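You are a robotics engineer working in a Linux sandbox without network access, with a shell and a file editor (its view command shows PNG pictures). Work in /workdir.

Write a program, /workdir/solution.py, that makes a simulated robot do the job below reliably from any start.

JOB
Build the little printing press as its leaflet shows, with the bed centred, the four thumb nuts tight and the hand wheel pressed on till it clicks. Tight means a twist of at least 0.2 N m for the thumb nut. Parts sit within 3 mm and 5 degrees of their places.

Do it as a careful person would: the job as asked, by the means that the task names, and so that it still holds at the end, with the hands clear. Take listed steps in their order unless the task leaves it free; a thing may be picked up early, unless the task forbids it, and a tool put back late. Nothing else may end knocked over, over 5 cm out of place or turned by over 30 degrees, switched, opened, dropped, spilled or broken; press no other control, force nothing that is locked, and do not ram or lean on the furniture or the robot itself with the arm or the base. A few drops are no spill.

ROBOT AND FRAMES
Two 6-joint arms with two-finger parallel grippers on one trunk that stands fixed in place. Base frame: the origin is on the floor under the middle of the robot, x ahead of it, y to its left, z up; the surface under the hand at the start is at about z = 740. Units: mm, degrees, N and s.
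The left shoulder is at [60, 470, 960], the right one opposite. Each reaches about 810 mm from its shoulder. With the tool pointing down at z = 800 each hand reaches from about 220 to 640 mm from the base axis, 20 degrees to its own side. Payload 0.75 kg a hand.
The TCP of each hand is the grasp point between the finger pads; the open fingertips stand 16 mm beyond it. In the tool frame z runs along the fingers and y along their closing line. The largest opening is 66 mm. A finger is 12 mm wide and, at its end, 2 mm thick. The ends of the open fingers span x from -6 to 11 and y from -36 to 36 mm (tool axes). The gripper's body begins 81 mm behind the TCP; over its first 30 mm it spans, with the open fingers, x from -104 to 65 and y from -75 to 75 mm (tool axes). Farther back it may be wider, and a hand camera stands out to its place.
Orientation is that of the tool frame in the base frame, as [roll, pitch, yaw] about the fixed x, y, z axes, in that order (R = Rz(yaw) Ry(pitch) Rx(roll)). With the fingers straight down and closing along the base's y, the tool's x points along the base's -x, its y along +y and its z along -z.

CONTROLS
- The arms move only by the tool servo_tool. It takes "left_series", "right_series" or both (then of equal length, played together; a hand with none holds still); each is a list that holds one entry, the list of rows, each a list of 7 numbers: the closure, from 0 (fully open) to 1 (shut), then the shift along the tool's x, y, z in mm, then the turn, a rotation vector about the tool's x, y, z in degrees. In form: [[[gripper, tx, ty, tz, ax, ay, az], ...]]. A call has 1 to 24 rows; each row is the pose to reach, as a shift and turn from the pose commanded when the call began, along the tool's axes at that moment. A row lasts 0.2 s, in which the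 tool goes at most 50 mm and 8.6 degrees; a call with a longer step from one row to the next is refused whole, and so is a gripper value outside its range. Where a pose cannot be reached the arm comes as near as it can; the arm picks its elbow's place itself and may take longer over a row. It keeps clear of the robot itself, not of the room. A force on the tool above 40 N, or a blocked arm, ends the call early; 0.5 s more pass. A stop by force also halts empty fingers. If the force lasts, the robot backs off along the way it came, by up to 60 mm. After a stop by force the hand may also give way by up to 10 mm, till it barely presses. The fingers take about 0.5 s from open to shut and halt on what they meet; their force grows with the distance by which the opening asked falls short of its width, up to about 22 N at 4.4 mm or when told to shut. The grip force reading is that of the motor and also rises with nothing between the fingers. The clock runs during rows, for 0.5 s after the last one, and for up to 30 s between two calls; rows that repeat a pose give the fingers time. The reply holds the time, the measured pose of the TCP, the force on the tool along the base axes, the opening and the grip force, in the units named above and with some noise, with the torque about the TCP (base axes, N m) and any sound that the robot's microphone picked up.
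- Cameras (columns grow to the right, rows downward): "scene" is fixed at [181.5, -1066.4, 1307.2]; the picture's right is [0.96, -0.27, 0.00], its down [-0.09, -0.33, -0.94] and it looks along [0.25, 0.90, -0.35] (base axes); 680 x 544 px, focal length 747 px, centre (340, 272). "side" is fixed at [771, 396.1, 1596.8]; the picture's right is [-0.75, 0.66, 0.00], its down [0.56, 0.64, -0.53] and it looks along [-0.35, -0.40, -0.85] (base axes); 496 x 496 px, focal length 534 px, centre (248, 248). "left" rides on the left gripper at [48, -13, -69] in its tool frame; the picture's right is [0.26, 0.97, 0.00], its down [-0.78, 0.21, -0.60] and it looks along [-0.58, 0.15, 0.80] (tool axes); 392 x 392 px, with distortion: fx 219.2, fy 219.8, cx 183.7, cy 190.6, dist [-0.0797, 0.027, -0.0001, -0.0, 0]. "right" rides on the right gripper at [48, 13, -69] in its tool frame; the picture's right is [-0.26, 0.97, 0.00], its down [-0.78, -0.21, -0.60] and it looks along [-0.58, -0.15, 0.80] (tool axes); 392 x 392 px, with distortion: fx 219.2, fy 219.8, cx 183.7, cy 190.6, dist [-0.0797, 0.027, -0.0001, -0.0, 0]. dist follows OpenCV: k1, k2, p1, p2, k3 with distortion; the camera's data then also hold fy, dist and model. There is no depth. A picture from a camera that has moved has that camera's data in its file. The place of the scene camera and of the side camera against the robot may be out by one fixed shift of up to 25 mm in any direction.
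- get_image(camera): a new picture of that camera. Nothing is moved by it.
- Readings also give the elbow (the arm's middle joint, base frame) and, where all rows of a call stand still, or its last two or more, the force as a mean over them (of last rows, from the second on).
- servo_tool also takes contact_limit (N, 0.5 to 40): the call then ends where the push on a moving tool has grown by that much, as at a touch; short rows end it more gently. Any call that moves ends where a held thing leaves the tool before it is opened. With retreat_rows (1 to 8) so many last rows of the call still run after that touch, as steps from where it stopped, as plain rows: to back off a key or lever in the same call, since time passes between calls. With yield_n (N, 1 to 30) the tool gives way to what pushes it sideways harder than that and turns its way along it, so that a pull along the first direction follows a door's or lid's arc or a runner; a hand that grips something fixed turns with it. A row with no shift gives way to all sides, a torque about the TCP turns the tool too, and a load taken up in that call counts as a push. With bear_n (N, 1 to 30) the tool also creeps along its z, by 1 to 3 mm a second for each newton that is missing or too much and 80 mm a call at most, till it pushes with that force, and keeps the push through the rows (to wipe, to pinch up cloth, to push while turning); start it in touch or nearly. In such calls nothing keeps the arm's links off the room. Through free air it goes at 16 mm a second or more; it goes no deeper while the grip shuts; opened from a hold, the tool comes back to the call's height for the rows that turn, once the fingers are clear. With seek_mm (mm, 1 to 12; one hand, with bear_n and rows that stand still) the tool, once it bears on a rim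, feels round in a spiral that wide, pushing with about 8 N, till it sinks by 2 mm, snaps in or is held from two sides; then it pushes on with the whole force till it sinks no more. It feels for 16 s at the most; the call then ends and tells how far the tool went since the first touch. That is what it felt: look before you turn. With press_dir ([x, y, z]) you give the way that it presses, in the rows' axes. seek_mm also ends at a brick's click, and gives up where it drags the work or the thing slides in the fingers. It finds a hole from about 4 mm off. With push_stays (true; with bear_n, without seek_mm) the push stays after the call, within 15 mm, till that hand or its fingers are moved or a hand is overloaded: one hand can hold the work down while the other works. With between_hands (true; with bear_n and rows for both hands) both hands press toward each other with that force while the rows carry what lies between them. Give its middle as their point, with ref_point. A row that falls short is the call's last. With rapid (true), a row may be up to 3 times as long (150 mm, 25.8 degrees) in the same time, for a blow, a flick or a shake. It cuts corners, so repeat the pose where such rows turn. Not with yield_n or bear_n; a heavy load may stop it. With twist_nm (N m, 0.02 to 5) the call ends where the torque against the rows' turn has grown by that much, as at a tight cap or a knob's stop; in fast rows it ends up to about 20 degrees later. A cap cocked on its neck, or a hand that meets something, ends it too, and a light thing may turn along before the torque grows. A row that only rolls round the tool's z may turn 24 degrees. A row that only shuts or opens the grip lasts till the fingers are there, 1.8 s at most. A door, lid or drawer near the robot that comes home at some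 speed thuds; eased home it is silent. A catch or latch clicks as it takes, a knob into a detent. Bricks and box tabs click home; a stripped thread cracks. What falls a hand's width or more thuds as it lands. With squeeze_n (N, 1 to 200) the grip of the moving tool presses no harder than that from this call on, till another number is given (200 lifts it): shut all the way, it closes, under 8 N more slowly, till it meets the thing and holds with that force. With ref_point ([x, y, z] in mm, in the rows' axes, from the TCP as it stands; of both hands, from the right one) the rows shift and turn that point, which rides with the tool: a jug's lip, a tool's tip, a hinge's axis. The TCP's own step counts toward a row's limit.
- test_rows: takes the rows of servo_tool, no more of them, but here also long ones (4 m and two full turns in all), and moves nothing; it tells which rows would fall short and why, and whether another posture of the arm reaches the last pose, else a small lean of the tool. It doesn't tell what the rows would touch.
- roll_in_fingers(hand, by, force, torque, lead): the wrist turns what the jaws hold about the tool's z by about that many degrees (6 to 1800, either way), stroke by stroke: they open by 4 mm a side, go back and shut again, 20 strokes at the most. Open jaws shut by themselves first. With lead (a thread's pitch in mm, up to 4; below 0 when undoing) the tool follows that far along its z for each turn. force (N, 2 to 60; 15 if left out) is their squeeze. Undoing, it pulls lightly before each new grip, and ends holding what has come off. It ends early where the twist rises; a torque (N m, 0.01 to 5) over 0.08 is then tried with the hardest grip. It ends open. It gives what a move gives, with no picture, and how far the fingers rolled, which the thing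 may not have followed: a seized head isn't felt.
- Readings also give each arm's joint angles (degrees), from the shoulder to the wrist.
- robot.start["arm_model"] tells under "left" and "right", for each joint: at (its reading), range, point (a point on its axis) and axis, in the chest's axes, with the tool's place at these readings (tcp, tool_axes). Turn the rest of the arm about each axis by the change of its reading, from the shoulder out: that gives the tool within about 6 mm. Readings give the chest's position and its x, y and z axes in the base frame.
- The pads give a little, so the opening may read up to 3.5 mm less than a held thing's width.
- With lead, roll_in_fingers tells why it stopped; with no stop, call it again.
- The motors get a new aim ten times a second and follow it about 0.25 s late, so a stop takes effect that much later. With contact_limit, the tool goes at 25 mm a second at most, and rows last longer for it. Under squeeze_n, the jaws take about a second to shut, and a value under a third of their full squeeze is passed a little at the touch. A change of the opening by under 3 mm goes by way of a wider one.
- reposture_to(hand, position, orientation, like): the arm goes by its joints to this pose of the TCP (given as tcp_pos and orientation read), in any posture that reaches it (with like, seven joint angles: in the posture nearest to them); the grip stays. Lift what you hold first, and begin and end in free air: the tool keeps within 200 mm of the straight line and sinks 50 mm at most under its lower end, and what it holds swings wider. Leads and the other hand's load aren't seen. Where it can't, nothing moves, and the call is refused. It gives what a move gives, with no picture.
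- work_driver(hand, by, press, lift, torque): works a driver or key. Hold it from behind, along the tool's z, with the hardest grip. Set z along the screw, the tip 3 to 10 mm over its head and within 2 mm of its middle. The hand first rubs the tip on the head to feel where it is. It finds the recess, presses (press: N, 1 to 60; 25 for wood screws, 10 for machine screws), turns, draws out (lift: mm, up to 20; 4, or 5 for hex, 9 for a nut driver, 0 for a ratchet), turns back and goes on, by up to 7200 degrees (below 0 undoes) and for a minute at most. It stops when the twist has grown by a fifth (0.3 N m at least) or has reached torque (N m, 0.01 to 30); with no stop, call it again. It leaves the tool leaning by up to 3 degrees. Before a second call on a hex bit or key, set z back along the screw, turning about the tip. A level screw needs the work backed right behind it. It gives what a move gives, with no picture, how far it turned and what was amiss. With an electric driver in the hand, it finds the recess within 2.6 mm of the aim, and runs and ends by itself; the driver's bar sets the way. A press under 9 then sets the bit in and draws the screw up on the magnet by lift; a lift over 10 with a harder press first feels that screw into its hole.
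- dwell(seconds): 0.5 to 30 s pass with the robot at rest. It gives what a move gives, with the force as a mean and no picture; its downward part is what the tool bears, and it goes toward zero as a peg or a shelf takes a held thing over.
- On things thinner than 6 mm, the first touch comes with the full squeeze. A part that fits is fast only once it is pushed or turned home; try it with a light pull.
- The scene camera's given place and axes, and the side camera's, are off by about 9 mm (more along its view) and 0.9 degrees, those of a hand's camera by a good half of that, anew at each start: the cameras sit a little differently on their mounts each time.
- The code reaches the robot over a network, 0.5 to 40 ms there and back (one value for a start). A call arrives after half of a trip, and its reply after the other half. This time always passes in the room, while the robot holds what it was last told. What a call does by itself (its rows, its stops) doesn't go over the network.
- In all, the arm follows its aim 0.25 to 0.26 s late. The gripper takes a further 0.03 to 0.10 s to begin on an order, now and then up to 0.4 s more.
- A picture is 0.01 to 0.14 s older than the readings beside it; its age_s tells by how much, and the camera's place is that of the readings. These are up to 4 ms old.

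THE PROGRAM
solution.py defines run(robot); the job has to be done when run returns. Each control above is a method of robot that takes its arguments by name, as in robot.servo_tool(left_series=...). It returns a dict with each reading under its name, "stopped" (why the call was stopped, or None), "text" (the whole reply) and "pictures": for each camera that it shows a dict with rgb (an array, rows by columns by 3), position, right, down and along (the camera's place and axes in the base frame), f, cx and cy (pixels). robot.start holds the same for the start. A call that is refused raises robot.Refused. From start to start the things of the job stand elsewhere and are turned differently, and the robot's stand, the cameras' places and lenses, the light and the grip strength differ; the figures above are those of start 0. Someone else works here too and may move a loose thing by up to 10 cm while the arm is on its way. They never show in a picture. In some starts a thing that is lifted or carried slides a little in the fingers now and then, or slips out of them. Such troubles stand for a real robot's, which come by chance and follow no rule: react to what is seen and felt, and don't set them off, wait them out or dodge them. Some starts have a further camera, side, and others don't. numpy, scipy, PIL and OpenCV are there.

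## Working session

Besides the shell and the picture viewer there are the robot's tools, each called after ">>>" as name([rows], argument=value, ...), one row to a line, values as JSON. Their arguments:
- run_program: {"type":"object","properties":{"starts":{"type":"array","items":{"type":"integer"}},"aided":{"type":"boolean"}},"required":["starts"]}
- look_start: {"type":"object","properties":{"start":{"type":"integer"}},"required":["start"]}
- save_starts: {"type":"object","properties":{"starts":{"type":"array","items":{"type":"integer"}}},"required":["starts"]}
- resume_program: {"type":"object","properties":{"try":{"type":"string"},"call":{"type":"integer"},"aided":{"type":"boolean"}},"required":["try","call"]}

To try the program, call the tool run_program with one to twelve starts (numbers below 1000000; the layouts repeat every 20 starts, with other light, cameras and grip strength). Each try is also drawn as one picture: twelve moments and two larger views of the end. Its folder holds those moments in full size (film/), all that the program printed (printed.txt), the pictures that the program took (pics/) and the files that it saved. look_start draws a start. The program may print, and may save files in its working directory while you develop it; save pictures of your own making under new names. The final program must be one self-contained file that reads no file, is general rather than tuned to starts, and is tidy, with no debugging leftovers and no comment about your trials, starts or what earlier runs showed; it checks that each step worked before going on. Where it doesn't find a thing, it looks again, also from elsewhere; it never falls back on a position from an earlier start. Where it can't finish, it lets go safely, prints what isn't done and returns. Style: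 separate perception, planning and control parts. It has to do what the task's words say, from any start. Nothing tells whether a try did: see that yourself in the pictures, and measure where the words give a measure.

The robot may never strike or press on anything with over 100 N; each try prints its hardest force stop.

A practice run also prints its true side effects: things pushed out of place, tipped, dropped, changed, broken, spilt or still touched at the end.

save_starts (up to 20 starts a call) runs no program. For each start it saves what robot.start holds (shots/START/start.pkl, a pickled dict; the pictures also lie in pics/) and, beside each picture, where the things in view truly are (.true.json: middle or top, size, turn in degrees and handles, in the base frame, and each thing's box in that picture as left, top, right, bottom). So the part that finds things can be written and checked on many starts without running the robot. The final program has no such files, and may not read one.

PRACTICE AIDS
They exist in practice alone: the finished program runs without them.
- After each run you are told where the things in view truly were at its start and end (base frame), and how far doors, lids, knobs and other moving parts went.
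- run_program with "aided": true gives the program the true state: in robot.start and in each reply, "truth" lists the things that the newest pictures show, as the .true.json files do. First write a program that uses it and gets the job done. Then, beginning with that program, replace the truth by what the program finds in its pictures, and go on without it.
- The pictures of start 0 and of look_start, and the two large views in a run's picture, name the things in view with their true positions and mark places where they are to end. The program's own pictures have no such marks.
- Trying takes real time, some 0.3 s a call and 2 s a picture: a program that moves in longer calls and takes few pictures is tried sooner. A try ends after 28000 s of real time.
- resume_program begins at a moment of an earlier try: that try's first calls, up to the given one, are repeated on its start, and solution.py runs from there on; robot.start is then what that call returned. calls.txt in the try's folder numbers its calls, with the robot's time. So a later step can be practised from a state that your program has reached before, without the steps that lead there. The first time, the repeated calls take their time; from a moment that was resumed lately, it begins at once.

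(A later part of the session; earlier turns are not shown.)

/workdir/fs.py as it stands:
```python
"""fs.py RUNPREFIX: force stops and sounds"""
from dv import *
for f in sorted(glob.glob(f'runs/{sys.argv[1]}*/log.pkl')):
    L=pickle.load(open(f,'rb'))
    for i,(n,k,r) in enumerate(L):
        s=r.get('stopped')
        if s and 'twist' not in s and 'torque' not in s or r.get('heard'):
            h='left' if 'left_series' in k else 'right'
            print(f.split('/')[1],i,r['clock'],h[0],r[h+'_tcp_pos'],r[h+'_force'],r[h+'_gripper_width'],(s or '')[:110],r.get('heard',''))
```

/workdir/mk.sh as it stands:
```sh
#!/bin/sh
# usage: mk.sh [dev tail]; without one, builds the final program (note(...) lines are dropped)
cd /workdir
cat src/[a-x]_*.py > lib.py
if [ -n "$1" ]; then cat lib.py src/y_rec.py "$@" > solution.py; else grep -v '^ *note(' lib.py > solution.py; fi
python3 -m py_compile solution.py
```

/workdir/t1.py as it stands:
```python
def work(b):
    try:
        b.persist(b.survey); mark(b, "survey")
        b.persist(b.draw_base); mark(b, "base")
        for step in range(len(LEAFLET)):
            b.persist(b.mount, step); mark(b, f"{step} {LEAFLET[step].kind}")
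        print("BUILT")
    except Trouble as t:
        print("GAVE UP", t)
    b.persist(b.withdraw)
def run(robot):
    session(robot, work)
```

```bash
cd /workdir && ./mk.sh t1.py && (OMP_NUM_THREADS=1 timeout 400 python3 mock.py "[0,7]" > v/m1.txt 2>&1 & OMP_NUM_THREADS=1 timeout 400 python3 mock.py "[3,12]" "tip(b,'nut',Y*180,0);tip(b,'saddle',Y*90,0)" > v/m2.txt 2>&1; wait); cat v/m1.txt v/m2.txt; python3 fs.py 027 | cut -c1-200 | head -50
```

```text
===== 0 []
l:saddle r:saddle l:nut r:nut/20 l:saddle/8 r:saddle r:black roller/18 l:rest r:rest l:spacer r:spacer l:clamp l:nut l:bed r:silver roller/34 l:clamp r:clamp l:nut l:nut r:nut r:nut/16 r:nut r:wheel clock 1189 cpu 34
===== 7 []
r:spacer l:saddle r:saddle/16 l:clamp r:clamp r:nut/32 l:saddle r:saddle r:black roller/18 l:rest r:rest l:spacer r:spacer l:bed/24 r:silver roller/34 l:clamp r:clamp l:nut l:nut r:nut r:nut r:wheel clock 1159 cpu 26
===== 3 []
r:saddle r:nut/20 l:saddle/32w24 l:saddle/42 l:saddle r:saddle r:black roller/24 l:rest r:rest l:spacer r:spacer l:nut/42 l:nut l:bed r:silver roller/34 l:clamp r:clamp l:nut/48 l:nut l:nut r:nut r:nut r:wheel clock 1206 cpu 35
===== 12 []
r:spacer l:nut/42 r:nut/8 r:nut/8 l:saddle/32w24 l:saddle/50 l:saddle r:saddle r:black roller/18 l:rest r:rest l:spacer r:spacer l:nut l:bed r:silver roller/34 l:clamp r:clamp l:nut l:nut/50    NEAR left clamp 1.3 744.1 ['pick', 'take', 'line', 'follow', 'play']
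   NEAR left clamp 1.3 745.9 ['shift', 'pick', 'take', 'grip', 'play']
l:nut/50 l:nut r:nut r:nut r:wheel clock 1252 cpu 42
027_start102 1070 1510.3 r [315.8, -86.2, 833.7] [0.6, -6.8, -4.6] 54.7  snap
027_start103 977 1403.9 r [315.1, -94.2, 832.8] [-6.0, -13.8, -2.3] 54.5  snap
027_start104 836 1267.0 r [344.5, -211.5, 797.7] [1.0, 0.0, 2.3] 0.2 stopped in row 1 (right hand): the held thing left the tool; the commanded pose is now the measured one 
027_start104 965 1449.0 r [299.0, -88.4, 835.6] [-4.0, -9.8, -3.6] 54.3  snap
027_start105 36 66.3 l [306.8, 197.7, 807.6] [-5.7, 6.7, 1.6] 0.1 stopped in row 11 (left hand): the held thing left the tool; the commanded pose is now the measured one 
027_start106 621 916.1 r [452.1, -162.4, 795.6] [-6.0, -4.9, 0.4] 0.0 stopped in row 1 (right hand): the held thing left the tool; the commanded pose is now the measured one 
027_start106 884 1293.8 r [303.7, -92.1, 844.4] [2.0, -0.2, -3.1] 53.6  snap
027_start107 59 99.5 l [369.8, 69.8, 796.6] [1.6, -2.9, 4.6] 36.2  thud
027_start107 129 193.2 r [357.3, -318.4, 765.3] [-1.8, -1.2, -0.6] 19.3 stopped in row 5 (right hand): the force on the tool passed its limit at 42 N (the readings are from after the 
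027_start109 1014 1389.5 r [312.7, -99.3, 834.9] [1.6, -2.1, -6.5] 53.4  snap
027_start110 798 1196.1 r [306.9, -89.2, 834.7] [0.5, -4.5, -3.5] 53.2  snap
027_start111 926 1308.5 r [316.5, -81.0, 834.9] [-4.9, -11.9, -0.5] 54.7  snap
027_start112 855 1283.5 r [304.0, -81.6, 836.0] [3.1, -3.5, -7.4] 54.5  snap
027_start113 868 1246.5 r [305.3, -87.2, 834.7] [-2.5, -6.5, -1.2] 54.6  snap
```

>>> run_program(starts=[114,115,116,117,118,119,120,121,122,123,124,125])

```text
start 114: the program ran to its end; ended at 1289 s after 936 calls; force stops 0; side effects: none; picture: runs/028_start114/film.png
truly, at the start (base frame, mm): press base middle [549.0, 64.0, 801.0], turned -82.0 degrees; black saddle block middle [399.0, 119.0, 752.0], turned -90.0 degrees; white spacer block middle [426.0, 261.0, 762.0], turned -84.0 degrees; red clamp block middle [449.0, 196.0, 751.0], turned -86.0 degrees; bed rest middle [472.0, 394.0, 763.0], turned 8.0 degrees; black saddle block middle [460.0, -71.0, 752.0], turned -78.0 degrees; white spacer block middle [348.0, -37.0, 762.0], turned -120.0 degrees; red clamp block middle [442.0, -221.0, 751.0], turned -99.0 degrees; bed rest middle [448.0, -142.0, 763.0], turned -10.0 degrees; black roller middle [614.0, -150.0, 762.0], turned 180.0 degrees; silver roller middle [678.0, -171.0, 762.0], turned 180.0 degrees; press bed middle [655.0, 263.0, 746.0], turned -5.0 degrees; thumb nut middle [562.0, 200.0, 747.0], turned 98.0 degrees; thumb nut middle [570.0, 270.0, 747.0], turned 108.0 degrees; thumb nut middle [534.0, -91.0, 747.0], turned 99.0 degrees; thumb nut middle [532.0, -183.0, 747.0], turned 65.0 degrees
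truly, at the end (base frame, mm): press base middle [321.0, 2.0, 801.0], turned -103.0 degrees; black saddle block middle [334.0, 61.0, 767.0], turned -103.0 degrees; white spacer block middle [334.0, 60.0, 801.0], turned -103.0 degrees; red clamp block middle [335.0, 60.0, 835.0], turned -103.0 degrees; bed rest middle [377.0, -11.0, 778.0], turned 77.0 degrees; black saddle block middle [308.0, -57.0, 767.0], turned -103.0 degrees; white spacer block middle [308.0, -57.0, 801.0], turned -103.0 degrees; red clamp block middle [308.0, -56.0, 835.0], turned -103.0 degrees; bed rest middle [264.0, 15.0, 778.0], turned 77.0 degrees; black roller middle [320.0, 1.0, 779.0], turned -13.0 degrees; silver roller middle [316.0, -17.0, 824.0], turned 167.0 degrees; press bed middle [321.0, 1.0, 801.0], turned 77.0 degrees; thumb nut middle [307.0, 67.0, 853.0], turned 49.0 degrees; thumb nut middle [361.0, 54.0, 853.0], turned 43.0 degrees; thumb nut middle [280.0, -50.0, 853.0], turned 97.0 degrees; thumb nut middle [334.0, -63.0, 853.0], turned 24.0 degrees
TROUBLE a part slipped out of the fingers 272.2 
DROPPED rest [470.2 406.2 790.9]
BUILT
clock 1288.6 real 2195

start 115: the program ran to its end; ended at 1304 s after 924 calls; force stops 0; side effects: none; picture: runs/028_start115/film.png
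truly, at the start (base frame, mm): press base middle [544.0, 56.0, 801.0], turned -80.0 degrees; black saddle block middle [386.0, 80.0, 752.0], turned -91.0 degrees; white spacer block middle [326.0, 152.0, 762.0], turned -58.0 degrees; red clamp block middle [388.0, 242.0, 751.0], turned -113.0 degrees; bed rest middle [466.0, 376.0, 763.0], turned -16.0 degrees; black saddle block middle [391.0, -14.0, 752.0], turned -118.0 degrees; white spacer block middle [430.0, -129.0, 762.0], turned -99.0 degrees; red clamp block middle [451.0, -220.0, 751.0], turned -111.0 degrees; bed rest middle [394.0, -291.0, 763.0], turned -16.0 degrees; black roller middle [614.0, -150.0, 762.0], turned 180.0 degrees; silver roller middle [678.0, -171.0, 762.0], turned 180.0 degrees; press bed middle [657.0, 247.0, 746.0], turned -8.0 degrees; thumb nut middle [532.0, 188.0, 747.0], turned 87.0 degrees; thumb nut middle [491.0, 237.0, 747.0], turned 120.0 degrees; thumb nut middle [528.0, -69.0, 747.0], turned 79.0 degrees; thumb nut middle [559.0, -183.0, 747.0], turned 78.0 degrees
truly, at the end (base frame, mm): press base middle [316.0, 4.0, 801.0], turned -101.0 degrees; black saddle block middle [327.0, 63.0, 767.0], turned -101.0 degrees; white spacer block middle [327.0, 63.0, 801.0], turned -101.0 degrees; red clamp block middle [328.0, 63.0, 835.0], turned -102.0 degrees; bed rest middle [373.0, -7.0, 778.0], turned 79.0 degrees; black saddle block middle [304.0, -54.0, 767.0], turned -101.0 degrees; white spacer block middle [305.0, -55.0, 801.0], turned -101.0 degrees; red clamp block middle [305.0, -54.0, 835.0], turned -102.0 degrees; bed rest middle [259.0, 16.0, 778.0], turned 79.0 degrees; black roller middle [316.0, 5.0, 779.0], turned -11.0 degrees; silver roller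 middle [312.0, -15.0, 824.0], turned 169.0 degrees; press bed middle [315.0, 3.0, 801.0], turned 79.0 degrees; thumb nut middle [355.0, 58.0, 853.0], turned 32.0 degrees; thumb nut middle [300.0, 69.0, 853.0], turned 67.0 degrees; thumb nut middle [332.0, -60.0, 853.0], turned -104.0 degrees; thumb nut middle [277.0, -49.0, 853.0], turned 54.0 degrees
TROUBLE a part slipped out of the fingers 116.0 
DROPPED nut [536.5 -63.7 779.8]
TROUBLE a part slipped out of the fingers 143.7 
DROPPED nut [ 483.4 -150.5  825.4]
TROUBLE a part slipped out of the fingers 281.1 
DROPPED saddle [ 275.6 -228.   788.8]
TROUBLE a part slipped out of the fingers 978.6 
DROPPED nut [ 309.1 -306.3  796.7]
TROUBLE a part slipped out of the fingers 1125.7 
DROPPED nut [ 568.3 -178.8  777.3]
BUILT
clock 1304.0 real 2100

start 116: the program ran to its end; ended at 1193 s after 859 calls; force stops 0; side effects: none; picture: runs/028_start116/film.png
truly, at the start (base frame, mm): press base middle [533.0, 50.0, 801.0], turned -77.0 degrees; black saddle block middle [355.0, 100.0, 752.0], turned -60.0 degrees; white spacer block middle [328.0, 185.0, 762.0], turned -55.0 degrees; red clamp block middle [419.0, 312.0, 751.0], turned -69.0 degrees; bed rest middle [442.0, 244.0, 763.0], turned 36.0 degrees; black saddle block middle [438.0, -130.0, 752.0], turned -66.0 degrees; white spacer block middle [345.0, -31.0, 762.0], turned -86.0 degrees; red clamp block middle [414.0, -210.0, 751.0], turned -103.0 degrees; bed rest middle [478.0, -312.0, 763.0], turned 10.0 degrees; black roller middle [614.0, -150.0, 762.0], turned 180.0 degrees; silver roller middle [678.0, -171.0, 762.0], turned 180.0 degrees; press bed middle [621.0, 259.0, 746.0], turned 1.0 degrees; thumb nut middle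 [533.0, 177.0, 747.0], turned 81.0 degrees; thumb nut middle [554.0, 244.0, 747.0], turned 71.0 degrees; thumb nut middle [535.0, -87.0, 747.0], turned 95.0 degrees; thumb nut middle [555.0, -157.0, 747.0], turned 99.0 degrees
truly, at the end (base frame, mm): press base middle [319.0, 15.0, 801.0], turned -101.0 degrees; black saddle block middle [331.0, 73.0, 767.0], turned -101.0 degrees; white spacer block middle [331.0, 74.0, 801.0], turned -101.0 degrees; red clamp block middle [331.0, 73.0, 835.0], turned -102.0 degrees; bed rest middle [376.0, 3.0, 778.0], turned 79.0 degrees; black saddle block middle [307.0, -44.0, 767.0], turned -101.0 degrees; white spacer block middle [308.0, -44.0, 801.0], turned -101.0 degrees; red clamp block middle [308.0, -44.0, 835.0], turned -101.0 degrees; bed rest middle [262.0, 26.0, 778.0], turned 79.0 degrees; black roller middle [319.0, 15.0, 779.0], turned -11.0 degrees; silver roller middle [315.0, -5.0, 824.0], turned 169.0 degrees; press bed middle [319.0, 14.0, 801.0], turned 79.0 degrees; thumb nut middle [303.0, 79.0, 853.0], turned 36.0 degrees; thumb nut middle [358.0, 68.0, 853.0], turned 26.0 degrees; thumb nut middle [280.0, -39.0, 853.0], turned 102.0 degrees; thumb nut middle [335.0, -50.0, 853.0], turned 106.0 degrees
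BUILT
clock 1193.4 real 2128

start 117: the program ran to its end; ended at 1208 s after 864 calls; force stops 0; side effects: none; picture: runs/028_start117/film.png
truly, at the start (base frame, mm): press base middle [498.0, 52.0, 801.0], turned -78.0 degrees; black saddle block middle [437.0, 174.0, 752.0], turned -91.0 degrees; white spacer block middle [332.0, 166.0, 762.0], turned -94.0 degrees; red clamp block middle [509.0, 345.0, 751.0], turned -64.0 degrees; bed rest middle [357.0, 293.0, 763.0], turned 19.0 degrees; black saddle block middle [457.0, -80.0, 752.0], turned -85.0 degrees; white spacer block middle [476.0, -140.0, 762.0], turned -105.0 degrees; red clamp block middle [387.0, -204.0, 751.0], turned -62.0 degrees; bed rest middle [390.0, -266.0, 763.0], turned 5.0 degrees; black roller middle [614.0, -150.0, 762.0], turned 180.0 degrees; silver roller middle [678.0, -171.0, 762.0], turned 180.0 degrees; press bed middle [653.0, 286.0, 746.0], turned -5.0 degrees; thumb nut middle [485.0, 228.0, 747.0], turned 64.0 degrees; thumb nut middle [633.0, 157.0, 747.0], turned 90.0 degrees; thumb nut middle [531.0, -77.0, 747.0], turned 84.0 degrees; thumb nut middle [553.0, -146.0, 747.0], turned 81.0 degrees
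truly, at the end (base frame, mm): press base middle [323.0, 12.0, 801.0], turned -98.0 degrees; black saddle block middle [332.0, 71.0, 767.0], turned -99.0 degrees; white spacer block middle [332.0, 71.0, 801.0], turned -99.0 degrees; red clamp block middle [332.0, 71.0, 835.0], turned -99.0 degrees; bed rest middle [380.0, 3.0, 778.0], turned 82.0 degrees; black saddle block middle [314.0, -47.0, 767.0], turned -98.0 degrees; white spacer block middle [314.0, -48.0, 801.0], turned -99.0 degrees; red clamp block middle [314.0, -48.0, 835.0], turned -99.0 degrees; bed rest middle [265.0, 20.0, 778.0], turned 82.0 degrees; black roller middle [323.0, 11.0, 779.0], turned -8.0 degrees; silver roller middle [320.0, -8.0, 824.0], turned 171.0 degrees; press bed middle [322.0, 12.0, 801.0], turned 82.0 degrees; thumb nut middle [359.0, 67.0, 853.0], turned 35.0 degrees; thumb nut middle [304.0, 75.0, 853.0], turned -110.0 degrees; thumb nut middle [286.0, -43.0, 853.0], turned 93.0 degrees; thumb nut middle [341.0, -52.0, 853.0], turned 81.0 degrees
BUILT
clock 1208.1 real 2067

start 118: the program ran to its end; ended at 1194 s after 871 calls; force stops 0; side effects: none; picture: runs/028_start118/film.png
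truly, at the start (base frame, mm): press base middle [567.0, 50.0, 801.0], turned -74.0 degrees; black saddle block middle [400.0, 191.0, 752.0], turned -105.0 degrees; white spacer block middle [330.0, 114.0, 762.0], turned -129.0 degrees; red clamp block middle [387.0, 319.0, 751.0], turned -105.0 degrees; bed rest middle [483.0, 356.0, 763.0], turned -25.0 degrees; black saddle block middle [382.0, -38.0, 752.0], turned -104.0 degrees; white spacer block middle [403.0, -147.0, 762.0], turned -115.0 degrees; red clamp block middle [458.0, -240.0, 751.0], turned -101.0 degrees; bed rest middle [494.0, -297.0, 763.0], turned 11.0 degrees; black roller middle [614.0, -150.0, 762.0], turned 180.0 degrees; silver roller middle [678.0, -171.0, 762.0], turned 180.0 degrees; press bed middle [633.0, 276.0, 746.0], turned 8.0 degrees; thumb nut middle [532.0, 178.0, 747.0], turned 91.0 degrees; thumb nut middle [466.0, 256.0, 747.0], turned 114.0 degrees; thumb nut middle [559.0, -94.0, 747.0], turned 93.0 degrees; thumb nut middle [495.0, -136.0, 747.0], turned 89.0 degrees
truly, at the end (base frame, mm): press base middle [328.0, 10.0, 801.0], turned -99.0 degrees; black saddle block middle [337.0, 70.0, 767.0], turned -99.0 degrees; white spacer block middle [338.0, 68.0, 801.0], turned -99.0 degrees; red clamp block middle [338.0, 69.0, 835.0], turned -99.0 degrees; bed rest middle [385.0, 0.0, 778.0], turned 81.0 degrees; black saddle block middle [319.0, -49.0, 767.0], turned -99.0 degrees; white spacer block middle [319.0, -50.0, 801.0], turned -99.0 degrees; red clamp block middle [319.0, -49.0, 835.0], turned -99.0 degrees; bed rest middle [270.0, 19.0, 778.0], turned 81.0 degrees; black roller middle [328.0, 10.0, 779.0], turned -9.0 degrees; silver roller middle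 [325.0, -10.0, 824.0], turned 170.0 degrees; press bed middle [329.0, 10.0, 801.0], turned 81.0 degrees; thumb nut middle [310.0, 73.0, 853.0], turned 44.0 degrees; thumb nut middle [365.0, 64.0, 853.0], turned 73.0 degrees; thumb nut middle [290.0, -45.0, 853.0], turned -55.0 degrees; thumb nut middle [346.0, -54.0, 853.0], turned 88.0 degrees
TROUBLE the nut is no longer where it was 705.3 
BUILT
clock 1194.2 real 2063

start 119: the program ran to its end; ended at 1238 s after 885 calls; force stops 1, the hardest at 40 N; side effects: none; picture: runs/028_start119/film.png
truly, at the start (base frame, mm): press base middle [574.0, 48.0, 801.0], turned -82.0 degrees; black saddle block middle [398.0, 205.0, 752.0], turned -114.0 degrees; white spacer block middle [381.0, 130.0, 762.0], turned -102.0 degrees; red clamp block middle [497.0, 318.0, 751.0], turned -66.0 degrees; bed rest middle [344.0, 289.0, 763.0], turned -11.0 degrees; black saddle block middle [454.0, -91.0, 752.0], turned -78.0 degrees; white spacer block middle [355.0, -76.0, 762.0], turned -111.0 degrees; red clamp block middle [436.0, -154.0, 751.0], turned -94.0 degrees; bed rest middle [522.0, -309.0, 763.0], turned 8.0 degrees; black roller middle [614.0, -150.0, 762.0], turned 180.0 degrees; silver roller middle [678.0, -171.0, 762.0], turned 180.0 degrees; press bed middle [643.0, 252.0, 746.0], turned -17.0 degrees; thumb nut middle [431.0, 77.0, 747.0], turned 93.0 degrees; thumb nut middle [482.0, 236.0, 747.0], turned 111.0 degrees; thumb nut middle [540.0, -93.0, 747.0], turned 96.0 degrees; thumb nut middle [561.0, -160.0, 747.0], turned 97.0 degrees
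truly, at the end (base frame, mm): press base middle [319.0, 10.0, 801.0], turned -101.0 degrees; black saddle block middle [331.0, 70.0, 767.0], turned -101.0 degrees; white spacer block middle [331.0, 70.0, 801.0], turned -101.0 degrees; red clamp block middle [331.0, 69.0, 835.0], turned -101.0 degrees; bed rest middle [376.0, -1.0, 778.0], turned 79.0 degrees; black saddle block middle [308.0, -48.0, 767.0], turned -101.0 degrees; white spacer block middle [308.0, -48.0, 801.0], turned -101.0 degrees; red clamp block middle [308.0, -48.0, 835.0], turned -101.0 degrees; bed rest middle [263.0, 21.0, 778.0], turned 79.0 degrees; black roller middle [320.0, 12.0, 779.0], turned -11.0 degrees; silver roller middle [316.0, -9.0, 824.0], turned 169.0 degrees; press bed middle [320.0, 10.0, 801.0], turned 79.0 degrees; thumb nut middle [358.0, 64.0, 853.0], turned 62.0 degrees; thumb nut middle [303.0, 75.0, 853.0], turned 70.0 degrees; thumb nut middle [280.0, -43.0, 853.0], turned 99.0 degrees; thumb nut middle [335.0, -54.0, 853.0], turned 78.0 degrees
BUILT
clock 1237.7 real 2142

start 120: the program ran to its end; ended at 1276 s after 936 calls; force stops 0; side effects: none; picture: runs/028_start120/film.png
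truly, at the start (base frame, mm): press base middle [568.0, 43.0, 801.0], turned -83.0 degrees; black saddle block middle [352.0, 134.0, 752.0], turned -99.0 degrees; white spacer block middle [348.0, 201.0, 762.0], turned -64.0 degrees; red clamp block middle [459.0, 213.0, 751.0], turned -86.0 degrees; bed rest middle [361.0, 318.0, 763.0], turned -7.0 degrees; black saddle block middle [398.0, -75.0, 752.0], turned -55.0 degrees; white spacer block middle [422.0, -150.0, 762.0], turned -91.0 degrees; red clamp block middle [464.0, -225.0, 751.0], turned -85.0 degrees; bed rest middle [527.0, -287.0, 763.0], turned -30.0 degrees; black roller middle [614.0, -150.0, 762.0], turned 180.0 degrees; silver roller middle [678.0, -171.0, 762.0], turned 180.0 degrees; press bed middle [628.0, 251.0, 746.0], turned -16.0 degrees; thumb nut middle [435.0, 73.0, 747.0], turned 68.0 degrees; thumb nut middle [533.0, 273.0, 747.0], turned 91.0 degrees; thumb nut middle [561.0, -79.0, 747.0], turned 84.0 degrees; thumb nut middle [556.0, -130.0, 747.0], turned 108.0 degrees
truly, at the end (base frame, mm): press base middle [330.0, 14.0, 801.0], turned -101.0 degrees; black saddle block middle [341.0, 73.0, 767.0], turned -101.0 degrees; white spacer block middle [341.0, 73.0, 801.0], turned -101.0 degrees; red clamp block middle [342.0, 72.0, 835.0], turned -102.0 degrees; bed rest middle [387.0, 2.0, 778.0], turned 79.0 degrees; black saddle block middle [319.0, -45.0, 767.0], turned -101.0 degrees; white spacer block middle [319.0, -45.0, 801.0], turned -101.0 degrees; red clamp block middle [319.0, -45.0, 835.0], turned -101.0 degrees; bed rest middle [274.0, 25.0, 778.0], turned 79.0 degrees; black roller middle [330.0, 13.0, 779.0], turned -10.0 degrees; silver roller middle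 [326.0, -6.0, 824.0], turned 169.0 degrees; press bed middle [330.0, 14.0, 801.0], turned 79.0 degrees; thumb nut middle [314.0, 78.0, 853.0], turned 33.0 degrees; thumb nut middle [369.0, 67.0, 853.0], turned 31.0 degrees; thumb nut middle [346.0, -51.0, 853.0], turned 69.0 degrees; thumb nut middle [291.0, -40.0, 853.0], turned 118.0 degrees
TROUBLE the nut is no longer where it was 89.3 
BUILT
clock 1275.9 real 2261

start 121: the program ran to its end; ended at 1172 s after 835 calls; force stops 0; side effects: none; picture: runs/028_start121/film.png
truly, at the start (base frame, mm): press base middle [563.0, 63.0, 801.0], turned -91.0 degrees; black saddle block middle [352.0, 65.0, 752.0], turned -72.0 degrees; white spacer block middle [408.0, 132.0, 762.0], turned -85.0 degrees; red clamp block middle [505.0, 323.0, 751.0], turned -95.0 degrees; bed rest middle [418.0, 233.0, 763.0], turned -6.0 degrees; black saddle block middle [367.0, -62.0, 752.0], turned -89.0 degrees; white spacer block middle [469.0, -133.0, 762.0], turned -105.0 degrees; red clamp block middle [387.0, -202.0, 751.0], turned -106.0 degrees; bed rest middle [481.0, -316.0, 763.0], turned -26.0 degrees; black roller middle [614.0, -150.0, 762.0], turned -180.0 degrees; silver roller middle [678.0, -170.0, 762.0], turned 180.0 degrees; press bed middle [630.0, 266.0, 746.0], turned 7.0 degrees; thumb nut middle [534.0, 192.0, 747.0], turned 95.0 degrees; thumb nut middle [552.0, 266.0, 747.0], turned 70.0 degrees; thumb nut middle [554.0, -60.0, 747.0], turned 105.0 degrees; thumb nut middle [553.0, -185.0, 747.0], turned 99.0 degrees
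truly, at the end (base frame, mm): press base middle [327.0, 16.0, 801.0], turned -102.0 degrees; black saddle block middle [340.0, 75.0, 767.0], turned -102.0 degrees; white spacer block middle [340.0, 75.0, 801.0], turned -102.0 degrees; red clamp block middle [340.0, 76.0, 835.0], turned -102.0 degrees; bed rest middle [384.0, 5.0, 778.0], turned 78.0 degrees; black saddle block middle [314.0, -42.0, 767.0], turned -102.0 degrees; white spacer block middle [315.0, -43.0, 801.0], turned -102.0 degrees; red clamp block middle [315.0, -42.0, 835.0], turned -102.0 degrees; bed rest middle [271.0, 29.0, 778.0], turned 78.0 degrees; black roller middle [327.0, 16.0, 779.0], turned -12.0 degrees; silver roller middle [323.0, -3.0, 824.0], turned 168.0 degrees; press bed middle [328.0, 16.0, 801.0], turned 78.0 degrees; thumb nut middle [313.0, 81.0, 853.0], turned 57.0 degrees; thumb nut middle [367.0, 69.0, 853.0], turned 13.0 degrees; thumb nut middle [342.0, -48.0, 853.0], turned -85.0 degrees; thumb nut middle [287.0, -36.0, 853.0], turned 70.0 degrees
TROUBLE the saddle is no longer where it was 188.4 
BUILT
clock 1172.5 real 2017

start 122: the program ran to its end; ended at 1609 s after 1211 calls; force stops 0; side effects: none; picture: runs/028_start122/film.png
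truly, at the start (base frame, mm): press base middle [560.0, 57.0, 801.0], turned -82.0 degrees; black saddle block middle [445.0, 231.0, 752.0], turned -84.0 degrees; white spacer block middle [410.0, 116.0, 762.0], turned -102.0 degrees; red clamp block middle [477.0, 339.0, 751.0], turned -119.0 degrees; bed rest middle [368.0, 354.0, 763.0], turned 17.0 degrees; black saddle block middle [358.0, 55.0, 752.0], turned -74.0 degrees; white spacer block middle [447.0, -156.0, 762.0], turned -96.0 degrees; red clamp block middle [447.0, -99.0, 751.0], turned -103.0 degrees; bed rest middle [515.0, -274.0, 763.0], turned -21.0 degrees; black roller middle [614.0, -150.0, 762.0], turned 180.0 degrees; silver roller middle [678.0, -171.0, 762.0], turned 180.0 degrees; press bed middle [658.0, 262.0, 746.0], turned -4.0 degrees; thumb nut middle [567.0, 191.0, 747.0], turned 126.0 degrees; thumb nut middle [584.0, 266.0, 747.0], turned 58.0 degrees; thumb nut middle [434.0, 30.0, 747.0], turned 68.0 degrees; thumb nut middle [553.0, -104.0, 747.0], turned 94.0 degrees
truly, at the end (base frame, mm): press base middle [334.0, 15.0, 801.0], turned -98.0 degrees; black saddle block middle [342.0, 75.0, 767.0], turned -98.0 degrees; white spacer block middle [342.0, 75.0, 801.0], turned -98.0 degrees; red clamp block middle [342.0, 75.0, 835.0], turned 82.0 degrees; bed rest middle [392.0, 7.0, 778.0], turned 82.0 degrees; black saddle block middle [327.0, -44.0, 767.0], turned -98.0 degrees; white spacer block middle [327.0, -44.0, 801.0], turned -98.0 degrees; red clamp block middle [326.0, -44.0, 835.0], turned -98.0 degrees; bed rest middle [277.0, 23.0, 778.0], turned 82.0 degrees; black roller middle [335.0, 15.0, 779.0], turned -7.0 degrees; silver roller middle [332.0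, -4.0, 824.0], turned 172.0 degrees; press bed middle [334.0, 14.0, 801.0], turned 82.0 degrees; thumb nut middle [370.0, 71.0, 853.0], turned 95.0 degrees; thumb nut middle [315.0, 79.0, 853.0], turned 104.0 degrees; thumb nut middle [354.0, -48.0, 853.0], turned 22.0 degrees; thumb nut middle [299.0, -40.0, 853.0], turned 99.0 degrees
TROUBLE a part slipped out of the fingers 76.5 
DROPPED saddle [ 325.6 -128.4  793.9]
TROUBLE the saddle is no longer where it was 95.0 
TROUBLE the rest does not go in 483.0 
TROUBLE a part slipped out of the fingers 799.8 
DROPPED clamp [470.4 336.5 785.3]
TROUBLE a part slipped out of the fingers 831.2 
DROPPED clamp [457.1 316.3 838.5]
TROUBLE a part slipped out of the fingers 980.5 
DROPPED nut [377.5 176.4 861.7]
BUILT
clock 1609.0 real 2600

start 123: the program ran to its end; ended at 1306 s after 912 calls; force stops 0; side effects: none; picture: runs/028_start123/film.png
truly, at the start (base frame, mm): press base middle [554.0, 59.0, 801.0], turned -79.0 degrees; black saddle block middle [379.0, 181.0, 752.0], turned -81.0 degrees; white spacer block middle [424.0, 236.0, 762.0], turned -92.0 degrees; red clamp block middle [376.0, 316.0, 751.0], turned -93.0 degrees; bed rest middle [403.0, 384.0, 763.0], turned -39.0 degrees; black saddle block middle [376.0, -54.0, 752.0], turned -73.0 degrees; white spacer block middle [436.0, -154.0, 762.0], turned -74.0 degrees; red clamp block middle [452.0, -210.0, 751.0], turned -93.0 degrees; bed rest middle [538.0, -305.0, 763.0], turned -19.0 degrees; black roller middle [614.0, -150.0, 762.0], turned 180.0 degrees; silver roller middle [678.0, -171.0, 762.0], turned 180.0 degrees; press bed middle [643.0, 281.0, 746.0], turned -15.0 degrees; thumb nut middle [556.0,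 197.0, 747.0], turned 61.0 degrees; thumb nut middle [531.0, 247.0, 747.0], turned 99.0 degrees; thumb nut middle [564.0, -66.0, 747.0], turned 87.0 degrees; thumb nut middle [528.0, -158.0, 747.0], turned 88.0 degrees
truly, at the end (base frame, mm): press base middle [328.0, 15.0, 801.0], turned -97.0 degrees; black saddle block middle [336.0, 74.0, 767.0], turned -97.0 degrees; white spacer block middle [336.0, 75.0, 801.0], turned -97.0 degrees; red clamp block middle [336.0, 74.0, 835.0], turned -98.0 degrees; bed rest middle [386.0, 7.0, 778.0], turned 83.0 degrees; black saddle block middle [320.0, -45.0, 767.0], turned -97.0 degrees; white spacer block middle [321.0, -44.0, 801.0], turned -97.0 degrees; red clamp block middle [321.0, -45.0, 835.0], turned -97.0 degrees; bed rest middle [271.0, 22.0, 778.0], turned 83.0 degrees; black roller middle [328.0, 15.0, 779.0], turned -7.0 degrees; silver roller middle [326.0, -5.0, 824.0], turned 172.0 degrees; press bed middle [327.0, 15.0, 801.0], turned -97.0 degrees; thumb nut middle [363.0, 71.0, 853.0], turned 19.0 degrees; thumb nut middle [307.0, 78.0, 853.0], turned 61.0 degrees; thumb nut middle [293.0, -41.0, 853.0], turned 63.0 degrees; thumb nut middle [348.0, -48.0, 853.0], turned 93.0 degrees
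TROUBLE a part slipped out of the fingers 1001.6 
DROPPED nut [ 535.2 -101.   793.8]
TROUBLE the nut is not where it was 1038.0 
BUILT
clock 1305.7 real 2175

start 124: the program ran to its end; ended at 1176 s after 839 calls; force stops 0; side effects: none; picture: runs/028_start124/film.png
truly, at the start (base frame, mm): press base middle [541.0, 38.0, 801.0], turned -95.0 degrees; black saddle block middle [462.0, 208.0, 752.0], turned -100.0 degrees; white spacer block middle [357.0, 148.0, 762.0], turned -54.0 degrees; red clamp block middle [406.0, 294.0, 751.0], turned -89.0 degrees; bed rest middle [479.0, 250.0, 763.0], turned 0.0 degrees; black saddle block middle [387.0, -12.0, 752.0], turned -117.0 degrees; white spacer block middle [354.0, -133.0, 762.0], turned -74.0 degrees; red clamp block middle [415.0, -198.0, 751.0], turned -109.0 degrees; bed rest middle [503.0, -304.0, 763.0], turned -26.0 degrees; black roller middle [614.0, -150.0, 762.0], turned -180.0 degrees; silver roller middle [678.0, -170.0, 762.0], turned 180.0 degrees; press bed middle [645.0, 226.0, 746.0], turned 12.0 degrees; thumb nut middle [561.0, 179.0, 747.0], turned 89.0 degrees; thumb nut middle [557.0, 291.0, 747.0], turned 110.0 degrees; thumb nut middle [484.0, -126.0, 747.0], turned 85.0 degrees; thumb nut middle [556.0, -95.0, 747.0], turned 60.0 degrees
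truly, at the end (base frame, mm): press base middle [319.0, 13.0, 801.0], turned -100.0 degrees; black saddle block middle [330.0, 73.0, 767.0], turned -100.0 degrees; white spacer block middle [330.0, 72.0, 801.0], turned -100.0 degrees; red clamp block middle [331.0, 72.0, 835.0], turned -100.0 degrees; bed rest middle [376.0, 3.0, 778.0], turned 80.0 degrees; black saddle block middle [308.0, -46.0, 767.0], turned -100.0 degrees; white spacer block middle [309.0, -45.0, 801.0], turned -100.0 degrees; red clamp block middle [309.0, -45.0, 835.0], turned -100.0 degrees; bed rest middle [263.0, 24.0, 778.0], turned 80.0 degrees; black roller middle [319.0, 13.0, 779.0], turned -10.0 degrees; silver roller middle [316.0, -6.0, 824.0], turned 170.0 degrees; press bed middle [318.0, 15.0, 801.0], turned 80.0 degrees; thumb nut middle [303.0, 77.0, 853.0], turned 63.0 degrees; thumb nut middle [358.0, 67.0, 853.0], turned 50.0 degrees; thumb nut middle [336.0, -51.0, 853.0], turned 86.0 degrees; thumb nut middle [281.0, -41.0, 853.0], turned -75.0 degrees
BUILT
clock 1175.8 real 2044

start 125: the program ran to its end; ended at 1281 s after 937 calls; force stops 0; side effects: none; picture: runs/028_start125/film.png
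truly, at the start (base frame, mm): press base middle [552.0, 51.0, 801.0], turned -75.0 degrees; black saddle block middle [375.0, 70.0, 752.0], turned -88.0 degrees; white spacer block middle [440.0, 254.0, 762.0], turned -82.0 degrees; red clamp block middle [459.0, 309.0, 751.0], turned -84.0 degrees; bed rest middle [426.0, 368.0, 763.0], turned 16.0 degrees; black saddle block middle [397.0, -78.0, 752.0], turned -89.0 degrees; white spacer block middle [391.0, -142.0, 762.0], turned -100.0 degrees; red clamp block middle [434.0, -240.0, 751.0], turned -89.0 degrees; bed rest middle [582.0, -308.0, 763.0], turned -27.0 degrees; black roller middle [614.0, -150.0, 762.0], turned 180.0 degrees; silver roller middle [678.0, -171.0, 762.0], turned 180.0 degrees; press bed middle [614.0, 315.0, 746.0], turned -3.0 degrees; thumb nut middle [536.0, 180.0, 747.0], turned 91.0 degrees; thumb nut middle [543.0, 253.0, 747.0], turned 103.0 degrees; thumb nut middle [545.0, -79.0, 747.0], turned 77.0 degrees; thumb nut middle [485.0, -153.0, 747.0], turned 102.0 degrees
truly, at the end (base frame, mm): press base middle [326.0, 11.0, 801.0], turned -101.0 degrees; black saddle block middle [337.0, 70.0, 767.0], turned -101.0 degrees; white spacer block middle [337.0, 70.0, 801.0], turned -101.0 degrees; red clamp block middle [338.0, 70.0, 835.0], turned -101.0 degrees; bed rest middle [383.0, 1.0, 778.0], turned 80.0 degrees; black saddle block middle [315.0, -48.0, 767.0], turned -101.0 degrees; white spacer block middle [315.0, -48.0, 801.0], turned -101.0 degrees; red clamp block middle [315.0, -47.0, 835.0], turned -101.0 degrees; bed rest middle [269.0, 22.0, 778.0], turned 80.0 degrees; black roller middle [326.0, 10.0, 779.0], turned -10.0 degrees; silver roller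 middle [322.0, -8.0, 824.0], turned 169.0 degrees; press bed middle [325.0, 12.0, 801.0], turned 79.0 degrees; thumb nut middle [310.0, 75.0, 853.0], turned 52.0 degrees; thumb nut middle [365.0, 65.0, 853.0], turned 57.0 degrees; thumb nut middle [287.0, -43.0, 853.0], turned 87.0 degrees; thumb nut middle [342.0, -53.0, 853.0], turned 94.0 degrees
TROUBLE a part slipped out of the fingers 143.6 
DROPPED saddle [319.  145.3 887.4]
BUILT
clock 1280.7 real 2193
```

```bash
cd /workdir && cp -r src src_028 && python3 fs.py 028 | cut -c1-230; for n in 114 115 116 117 118 119 120 121 122 123 124 125; do echo -n "$n: "; grep '^tight' runs/028_start$n/notes.txt | awk '{printf "%s ", $2}'; grep 'pressed' runs/028_start$n/notes.txt | tail -1; done
```

```text
028_start114 55 77.5 l [277.6, 233.7, 770.6] [1.9, -1.8, -0.9] 19.3 stopped in row 3 (left hand): the force on the tool changed by as much as was asked; the commanded pose now li 
028_start114 200 272.2 l [474.2, 395.7, 822.3] [-3.4, 1.3, 3.5] 0.2 stopped in row 2 (left hand): the held thing left the tool; the commanded pose is now the measured one 
028_start114 387 519.2 l [289.0, 319.6, 763.5] [-2.0, 0.7, -0.6] 25.9 stopped in row 3 (left hand): the force on the tool changed by as much as was asked; the commanded pose now li 
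028_start114 928 1279.5 r [295.4, -98.5, 837.8] [-3.6, -9.9, -5.7] 53.5  snap
028_start115 86 116.7 r [519.2, -60.4, 797.3] [-4.6, -6.4, 0.4] 0.1 stopped in row 1 (right hand): the held thing left the tool; the commanded pose is now the measured one 
028_start115 99 143.7 r [468.4, -155.1, 842.0] [-8.7, -5.2, 0.6] 0.1 stopped in row 8 (right hand): the held thing left the tool; the commanded pose is now the measured one 
028_start115 182 281.9 r [268.8, -227.1, 803.2] [-1.4, -2.0, -1.1] 0.1 stopped in row 1 (right hand): the held thing left the tool; the commanded pose is now the measured one 
028_start115 395 541.6 l [267.4, 234.5, 760.5] [1.1, -1.8, -3.1] 25.1 stopped in row 4 (left hand): the force on the tool changed by as much as was asked; the commanded pose now li 
028_start115 713 978.6 r [301.9, -295.1, 805.6] [5.4, 8.4, -7.7] 0.0 stopped in row 8 (right hand): the held thing left the tool; the commanded pose is now the measured one 
028_start115 810 1126.5 r [559.3, -181.7, 789.8] [-8.3, -4.9, 0.3] 0.0 stopped in row 1 (right hand): the held thing left the tool; the commanded pose is now the measured one 
028_start115 916 1294.8 r [295.1, -93.8, 832.4] [0.5, -3.1, -2.8] 53.5  snap
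028_start116 851 1182.7 r [301.7, -94.0, 835.1] [1.5, -0.8, -3.3] 54.2  snap
028_start117 39 55.8 r [256.3, -228.9, 769.6] [3.0, 4.2, 4.4] 19.6 stopped in row 3 (right hand): the force on the tool changed by as much as was asked; the commanded pose now l 
028_start117 529 728.1 l [355.7, 209.8, 760.5] [3.1, -3.2, 0.2] 25.7 stopped in row 3 (left hand): the force on the tool changed by as much as was asked; the commanded pose now li 
028_start117 856 1198.6 r [306.3, -90.8, 834.6] [-2.5, -7.1, -2.6] 54.7  snap
028_start118 863 1184.8 r [308.4, -93.7, 835.9] [0.8, -3.4, -1.1] 54.2  snap
028_start119 57 81.0 r [271.9, -233.1, 788.6] [0.7, -0.2, 2.8] 19.3 stopped in row 3 (right hand): the force on the tool changed by as much as was asked; the commanded pose now l 
028_start119 360 492.1 r [672.2, -159.3, 772.9] [-2.8, -0.9, 4.0] 33.7 stopped in row 1 (right hand): the force on the tool passed its limit at 40 N (the readings are from after the 
028_start119 641 890.4 r [347.8, -220.4, 762.9] [-1.0, -0.4, 0.3] 25.4 stopped in row 4 (right hand): the force on the tool changed by as much as was asked; the commanded pose now l 
028_start119 877 1228.1 r [300.2, -95.8, 836.5] [-3.4, -12.3, -6.7] 53.4  snap
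028_start120 58 78.6 r [281.8, -225.2, 766.7] [1.5, 1.1, 3.8] 19.1 stopped in row 3 (right hand): the force on the tool changed by as much as was asked; the commanded pose now l 
028_start120 327 451.6 l [282.3, 227.7, 768.5] [0.6, -1.7, 3.6] 19.0 stopped in row 3 (left hand): the force on the tool changed by as much as was asked; the commanded pose now li 
028_start120 344 470.4 l [340.0, 293.1, 760.7] [-3.0, 0.7, 0.3] 24.9 stopped in row 3 (left hand): the force on the tool changed by as much as was asked; the commanded pose now li 
028_start120 928 1266.8 r [310.3, -92.8, 835.9] [3.5, 0.8, -1.4] 53.0  snap
028_start121 827 1162.0 r [306.6, -87.5, 832.0] [3.2, 0.8, -0.6] 54.1  snap
028_start122 55 76.5 r [332.6, -125.4, 809.3] [-4.5, -5.7, 1.9] 0.0 stopped in row 10 (right hand): the held thing left the tool; the commanded pose is now the measured one 
028_start122 662 800.5 l [481.0, 333.7, 802.5] [-5.7, 2.7, -1.0] 0.0 stopped in row 1 (left hand): the held thing left the tool; the commanded pose is now the measured one 
028_start122 678 831.2 l [487.0, 296.8, 849.1] [-17.0, 6.0, 0.9] 0.0 stopped in row 9 (left hand): the held thing left the tool; the commanded pose is now the measured one 
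028_start122 698 867.9 l [427.5, 163.6, 801.6] [1.7, -0.5, -1.5] 20.9 stopped in row 4 (left hand): the force on the tool changed by as much as was asked; the commanded pose now li 
028_start122 789 980.5 l [385.6, 173.4, 875.4] [11.9, -9.0, -2.2] 0.0 stopped in row 8 (left hand): the held thing left the tool; the commanded pose is now the measured one 
028_start122 811 1013.2 l [380.8, 210.8, 754.4] [3.4, -3.9, -0.8] 26.1 stopped in row 3 (left hand): the force on the tool changed by as much as was asked; the commanded pose now li 
028_start122 1203 1599.2 r [320.7, -89.3, 835.0] [-0.7, -7.1, -1.1] 54.7  snap
028_start123 726 1001.6 r [529.3, -102.2, 804.1] [-10.4, -10.7, 2.7] 0.0 stopped in row 8 (right hand): the held thing left the tool; the commanded pose is now the measured one 
028_start123 904 1295.8 r [316.8, -93.0, 834.2] [-3.2, -10.5, -4.1] 53.1  snap
028_start124 312 418.1 l [282.4, 325.6, 760.6] [-3.6, 4.2, -0.1] 26.1 stopped in row 4 (left hand): the force on the tool changed by as much as was asked; the commanded pose now li 
028_start124 831 1166.5 r [297.1, -86.3, 835.5] [-3.9, -10.0, -3.6] 54.6  snap
028_start125 93 143.6 l [320.4, 144.4, 905.7] [8.1, -11.0, -0.4] 0.2 stopped in row 10 (left hand): the held thing left the tool; the commanded pose is now the measured one 
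028_start125 929 1271.0 r [305.2, -96.4, 836.2] [-1.1, -4.9, -1.2] 54.2  snap
114: 0.4 0.45 0.44 0.41    pressed [-1.3 -0.5 -0.6  0.4 -0.2 -0.1] True
115: 0.44 0.45 0.49 0.42    pressed [-1.3 -0.5 -0.4  0.4 -0.3 -0.2] True
116: 0.4 0.34 0.37 0.41    pressed [-1.1 -0.2 -0.3  0.5 -0.1 -0.2] True
117: 0.42 0.42 0.35 0.4    pressed [-0.7 -0.2 -0.4  0.5 -0.1  0.1] True
118: 0.42 0.45 0.36 0.41    pressed [-0.3 -0.5 -0.2  0.7  0.1 -0.5] True
119: 0.44 0.41 0.37 0.48    pressed [-0.9 -0.6 -0.6  0.6 -0.1 -1.5] True
120: 0.41 0.35 0.48 0.54    pressed [-0.2 -0.4 -0.3  0.4  0.8 -0.4] True
121: 0.41 0.34 0.45 0.37    pressed [ 0.2 -0.3 -0.7  0.3  0.7 -0.2] True
122: 0.46 0.34 0.41 0.43    pressed [-0.3 -0.2 -0.7  0.3 -0.  -0.3] True
123: 0.44 0.34 0.34 0.49    pressed [-0.9 -0.9 -0.5  0.7  0.4 -0.1] True
124: 0.42 0.38 0.34 0.45    pressed [-0.   0.1 -0.6  0.3 -0.  -0.1] True
125: 0.44 0.52 0.47 0.44    pressed [-0.2 -0.8 -0.6  0.4  0.2 -0. ] True
```

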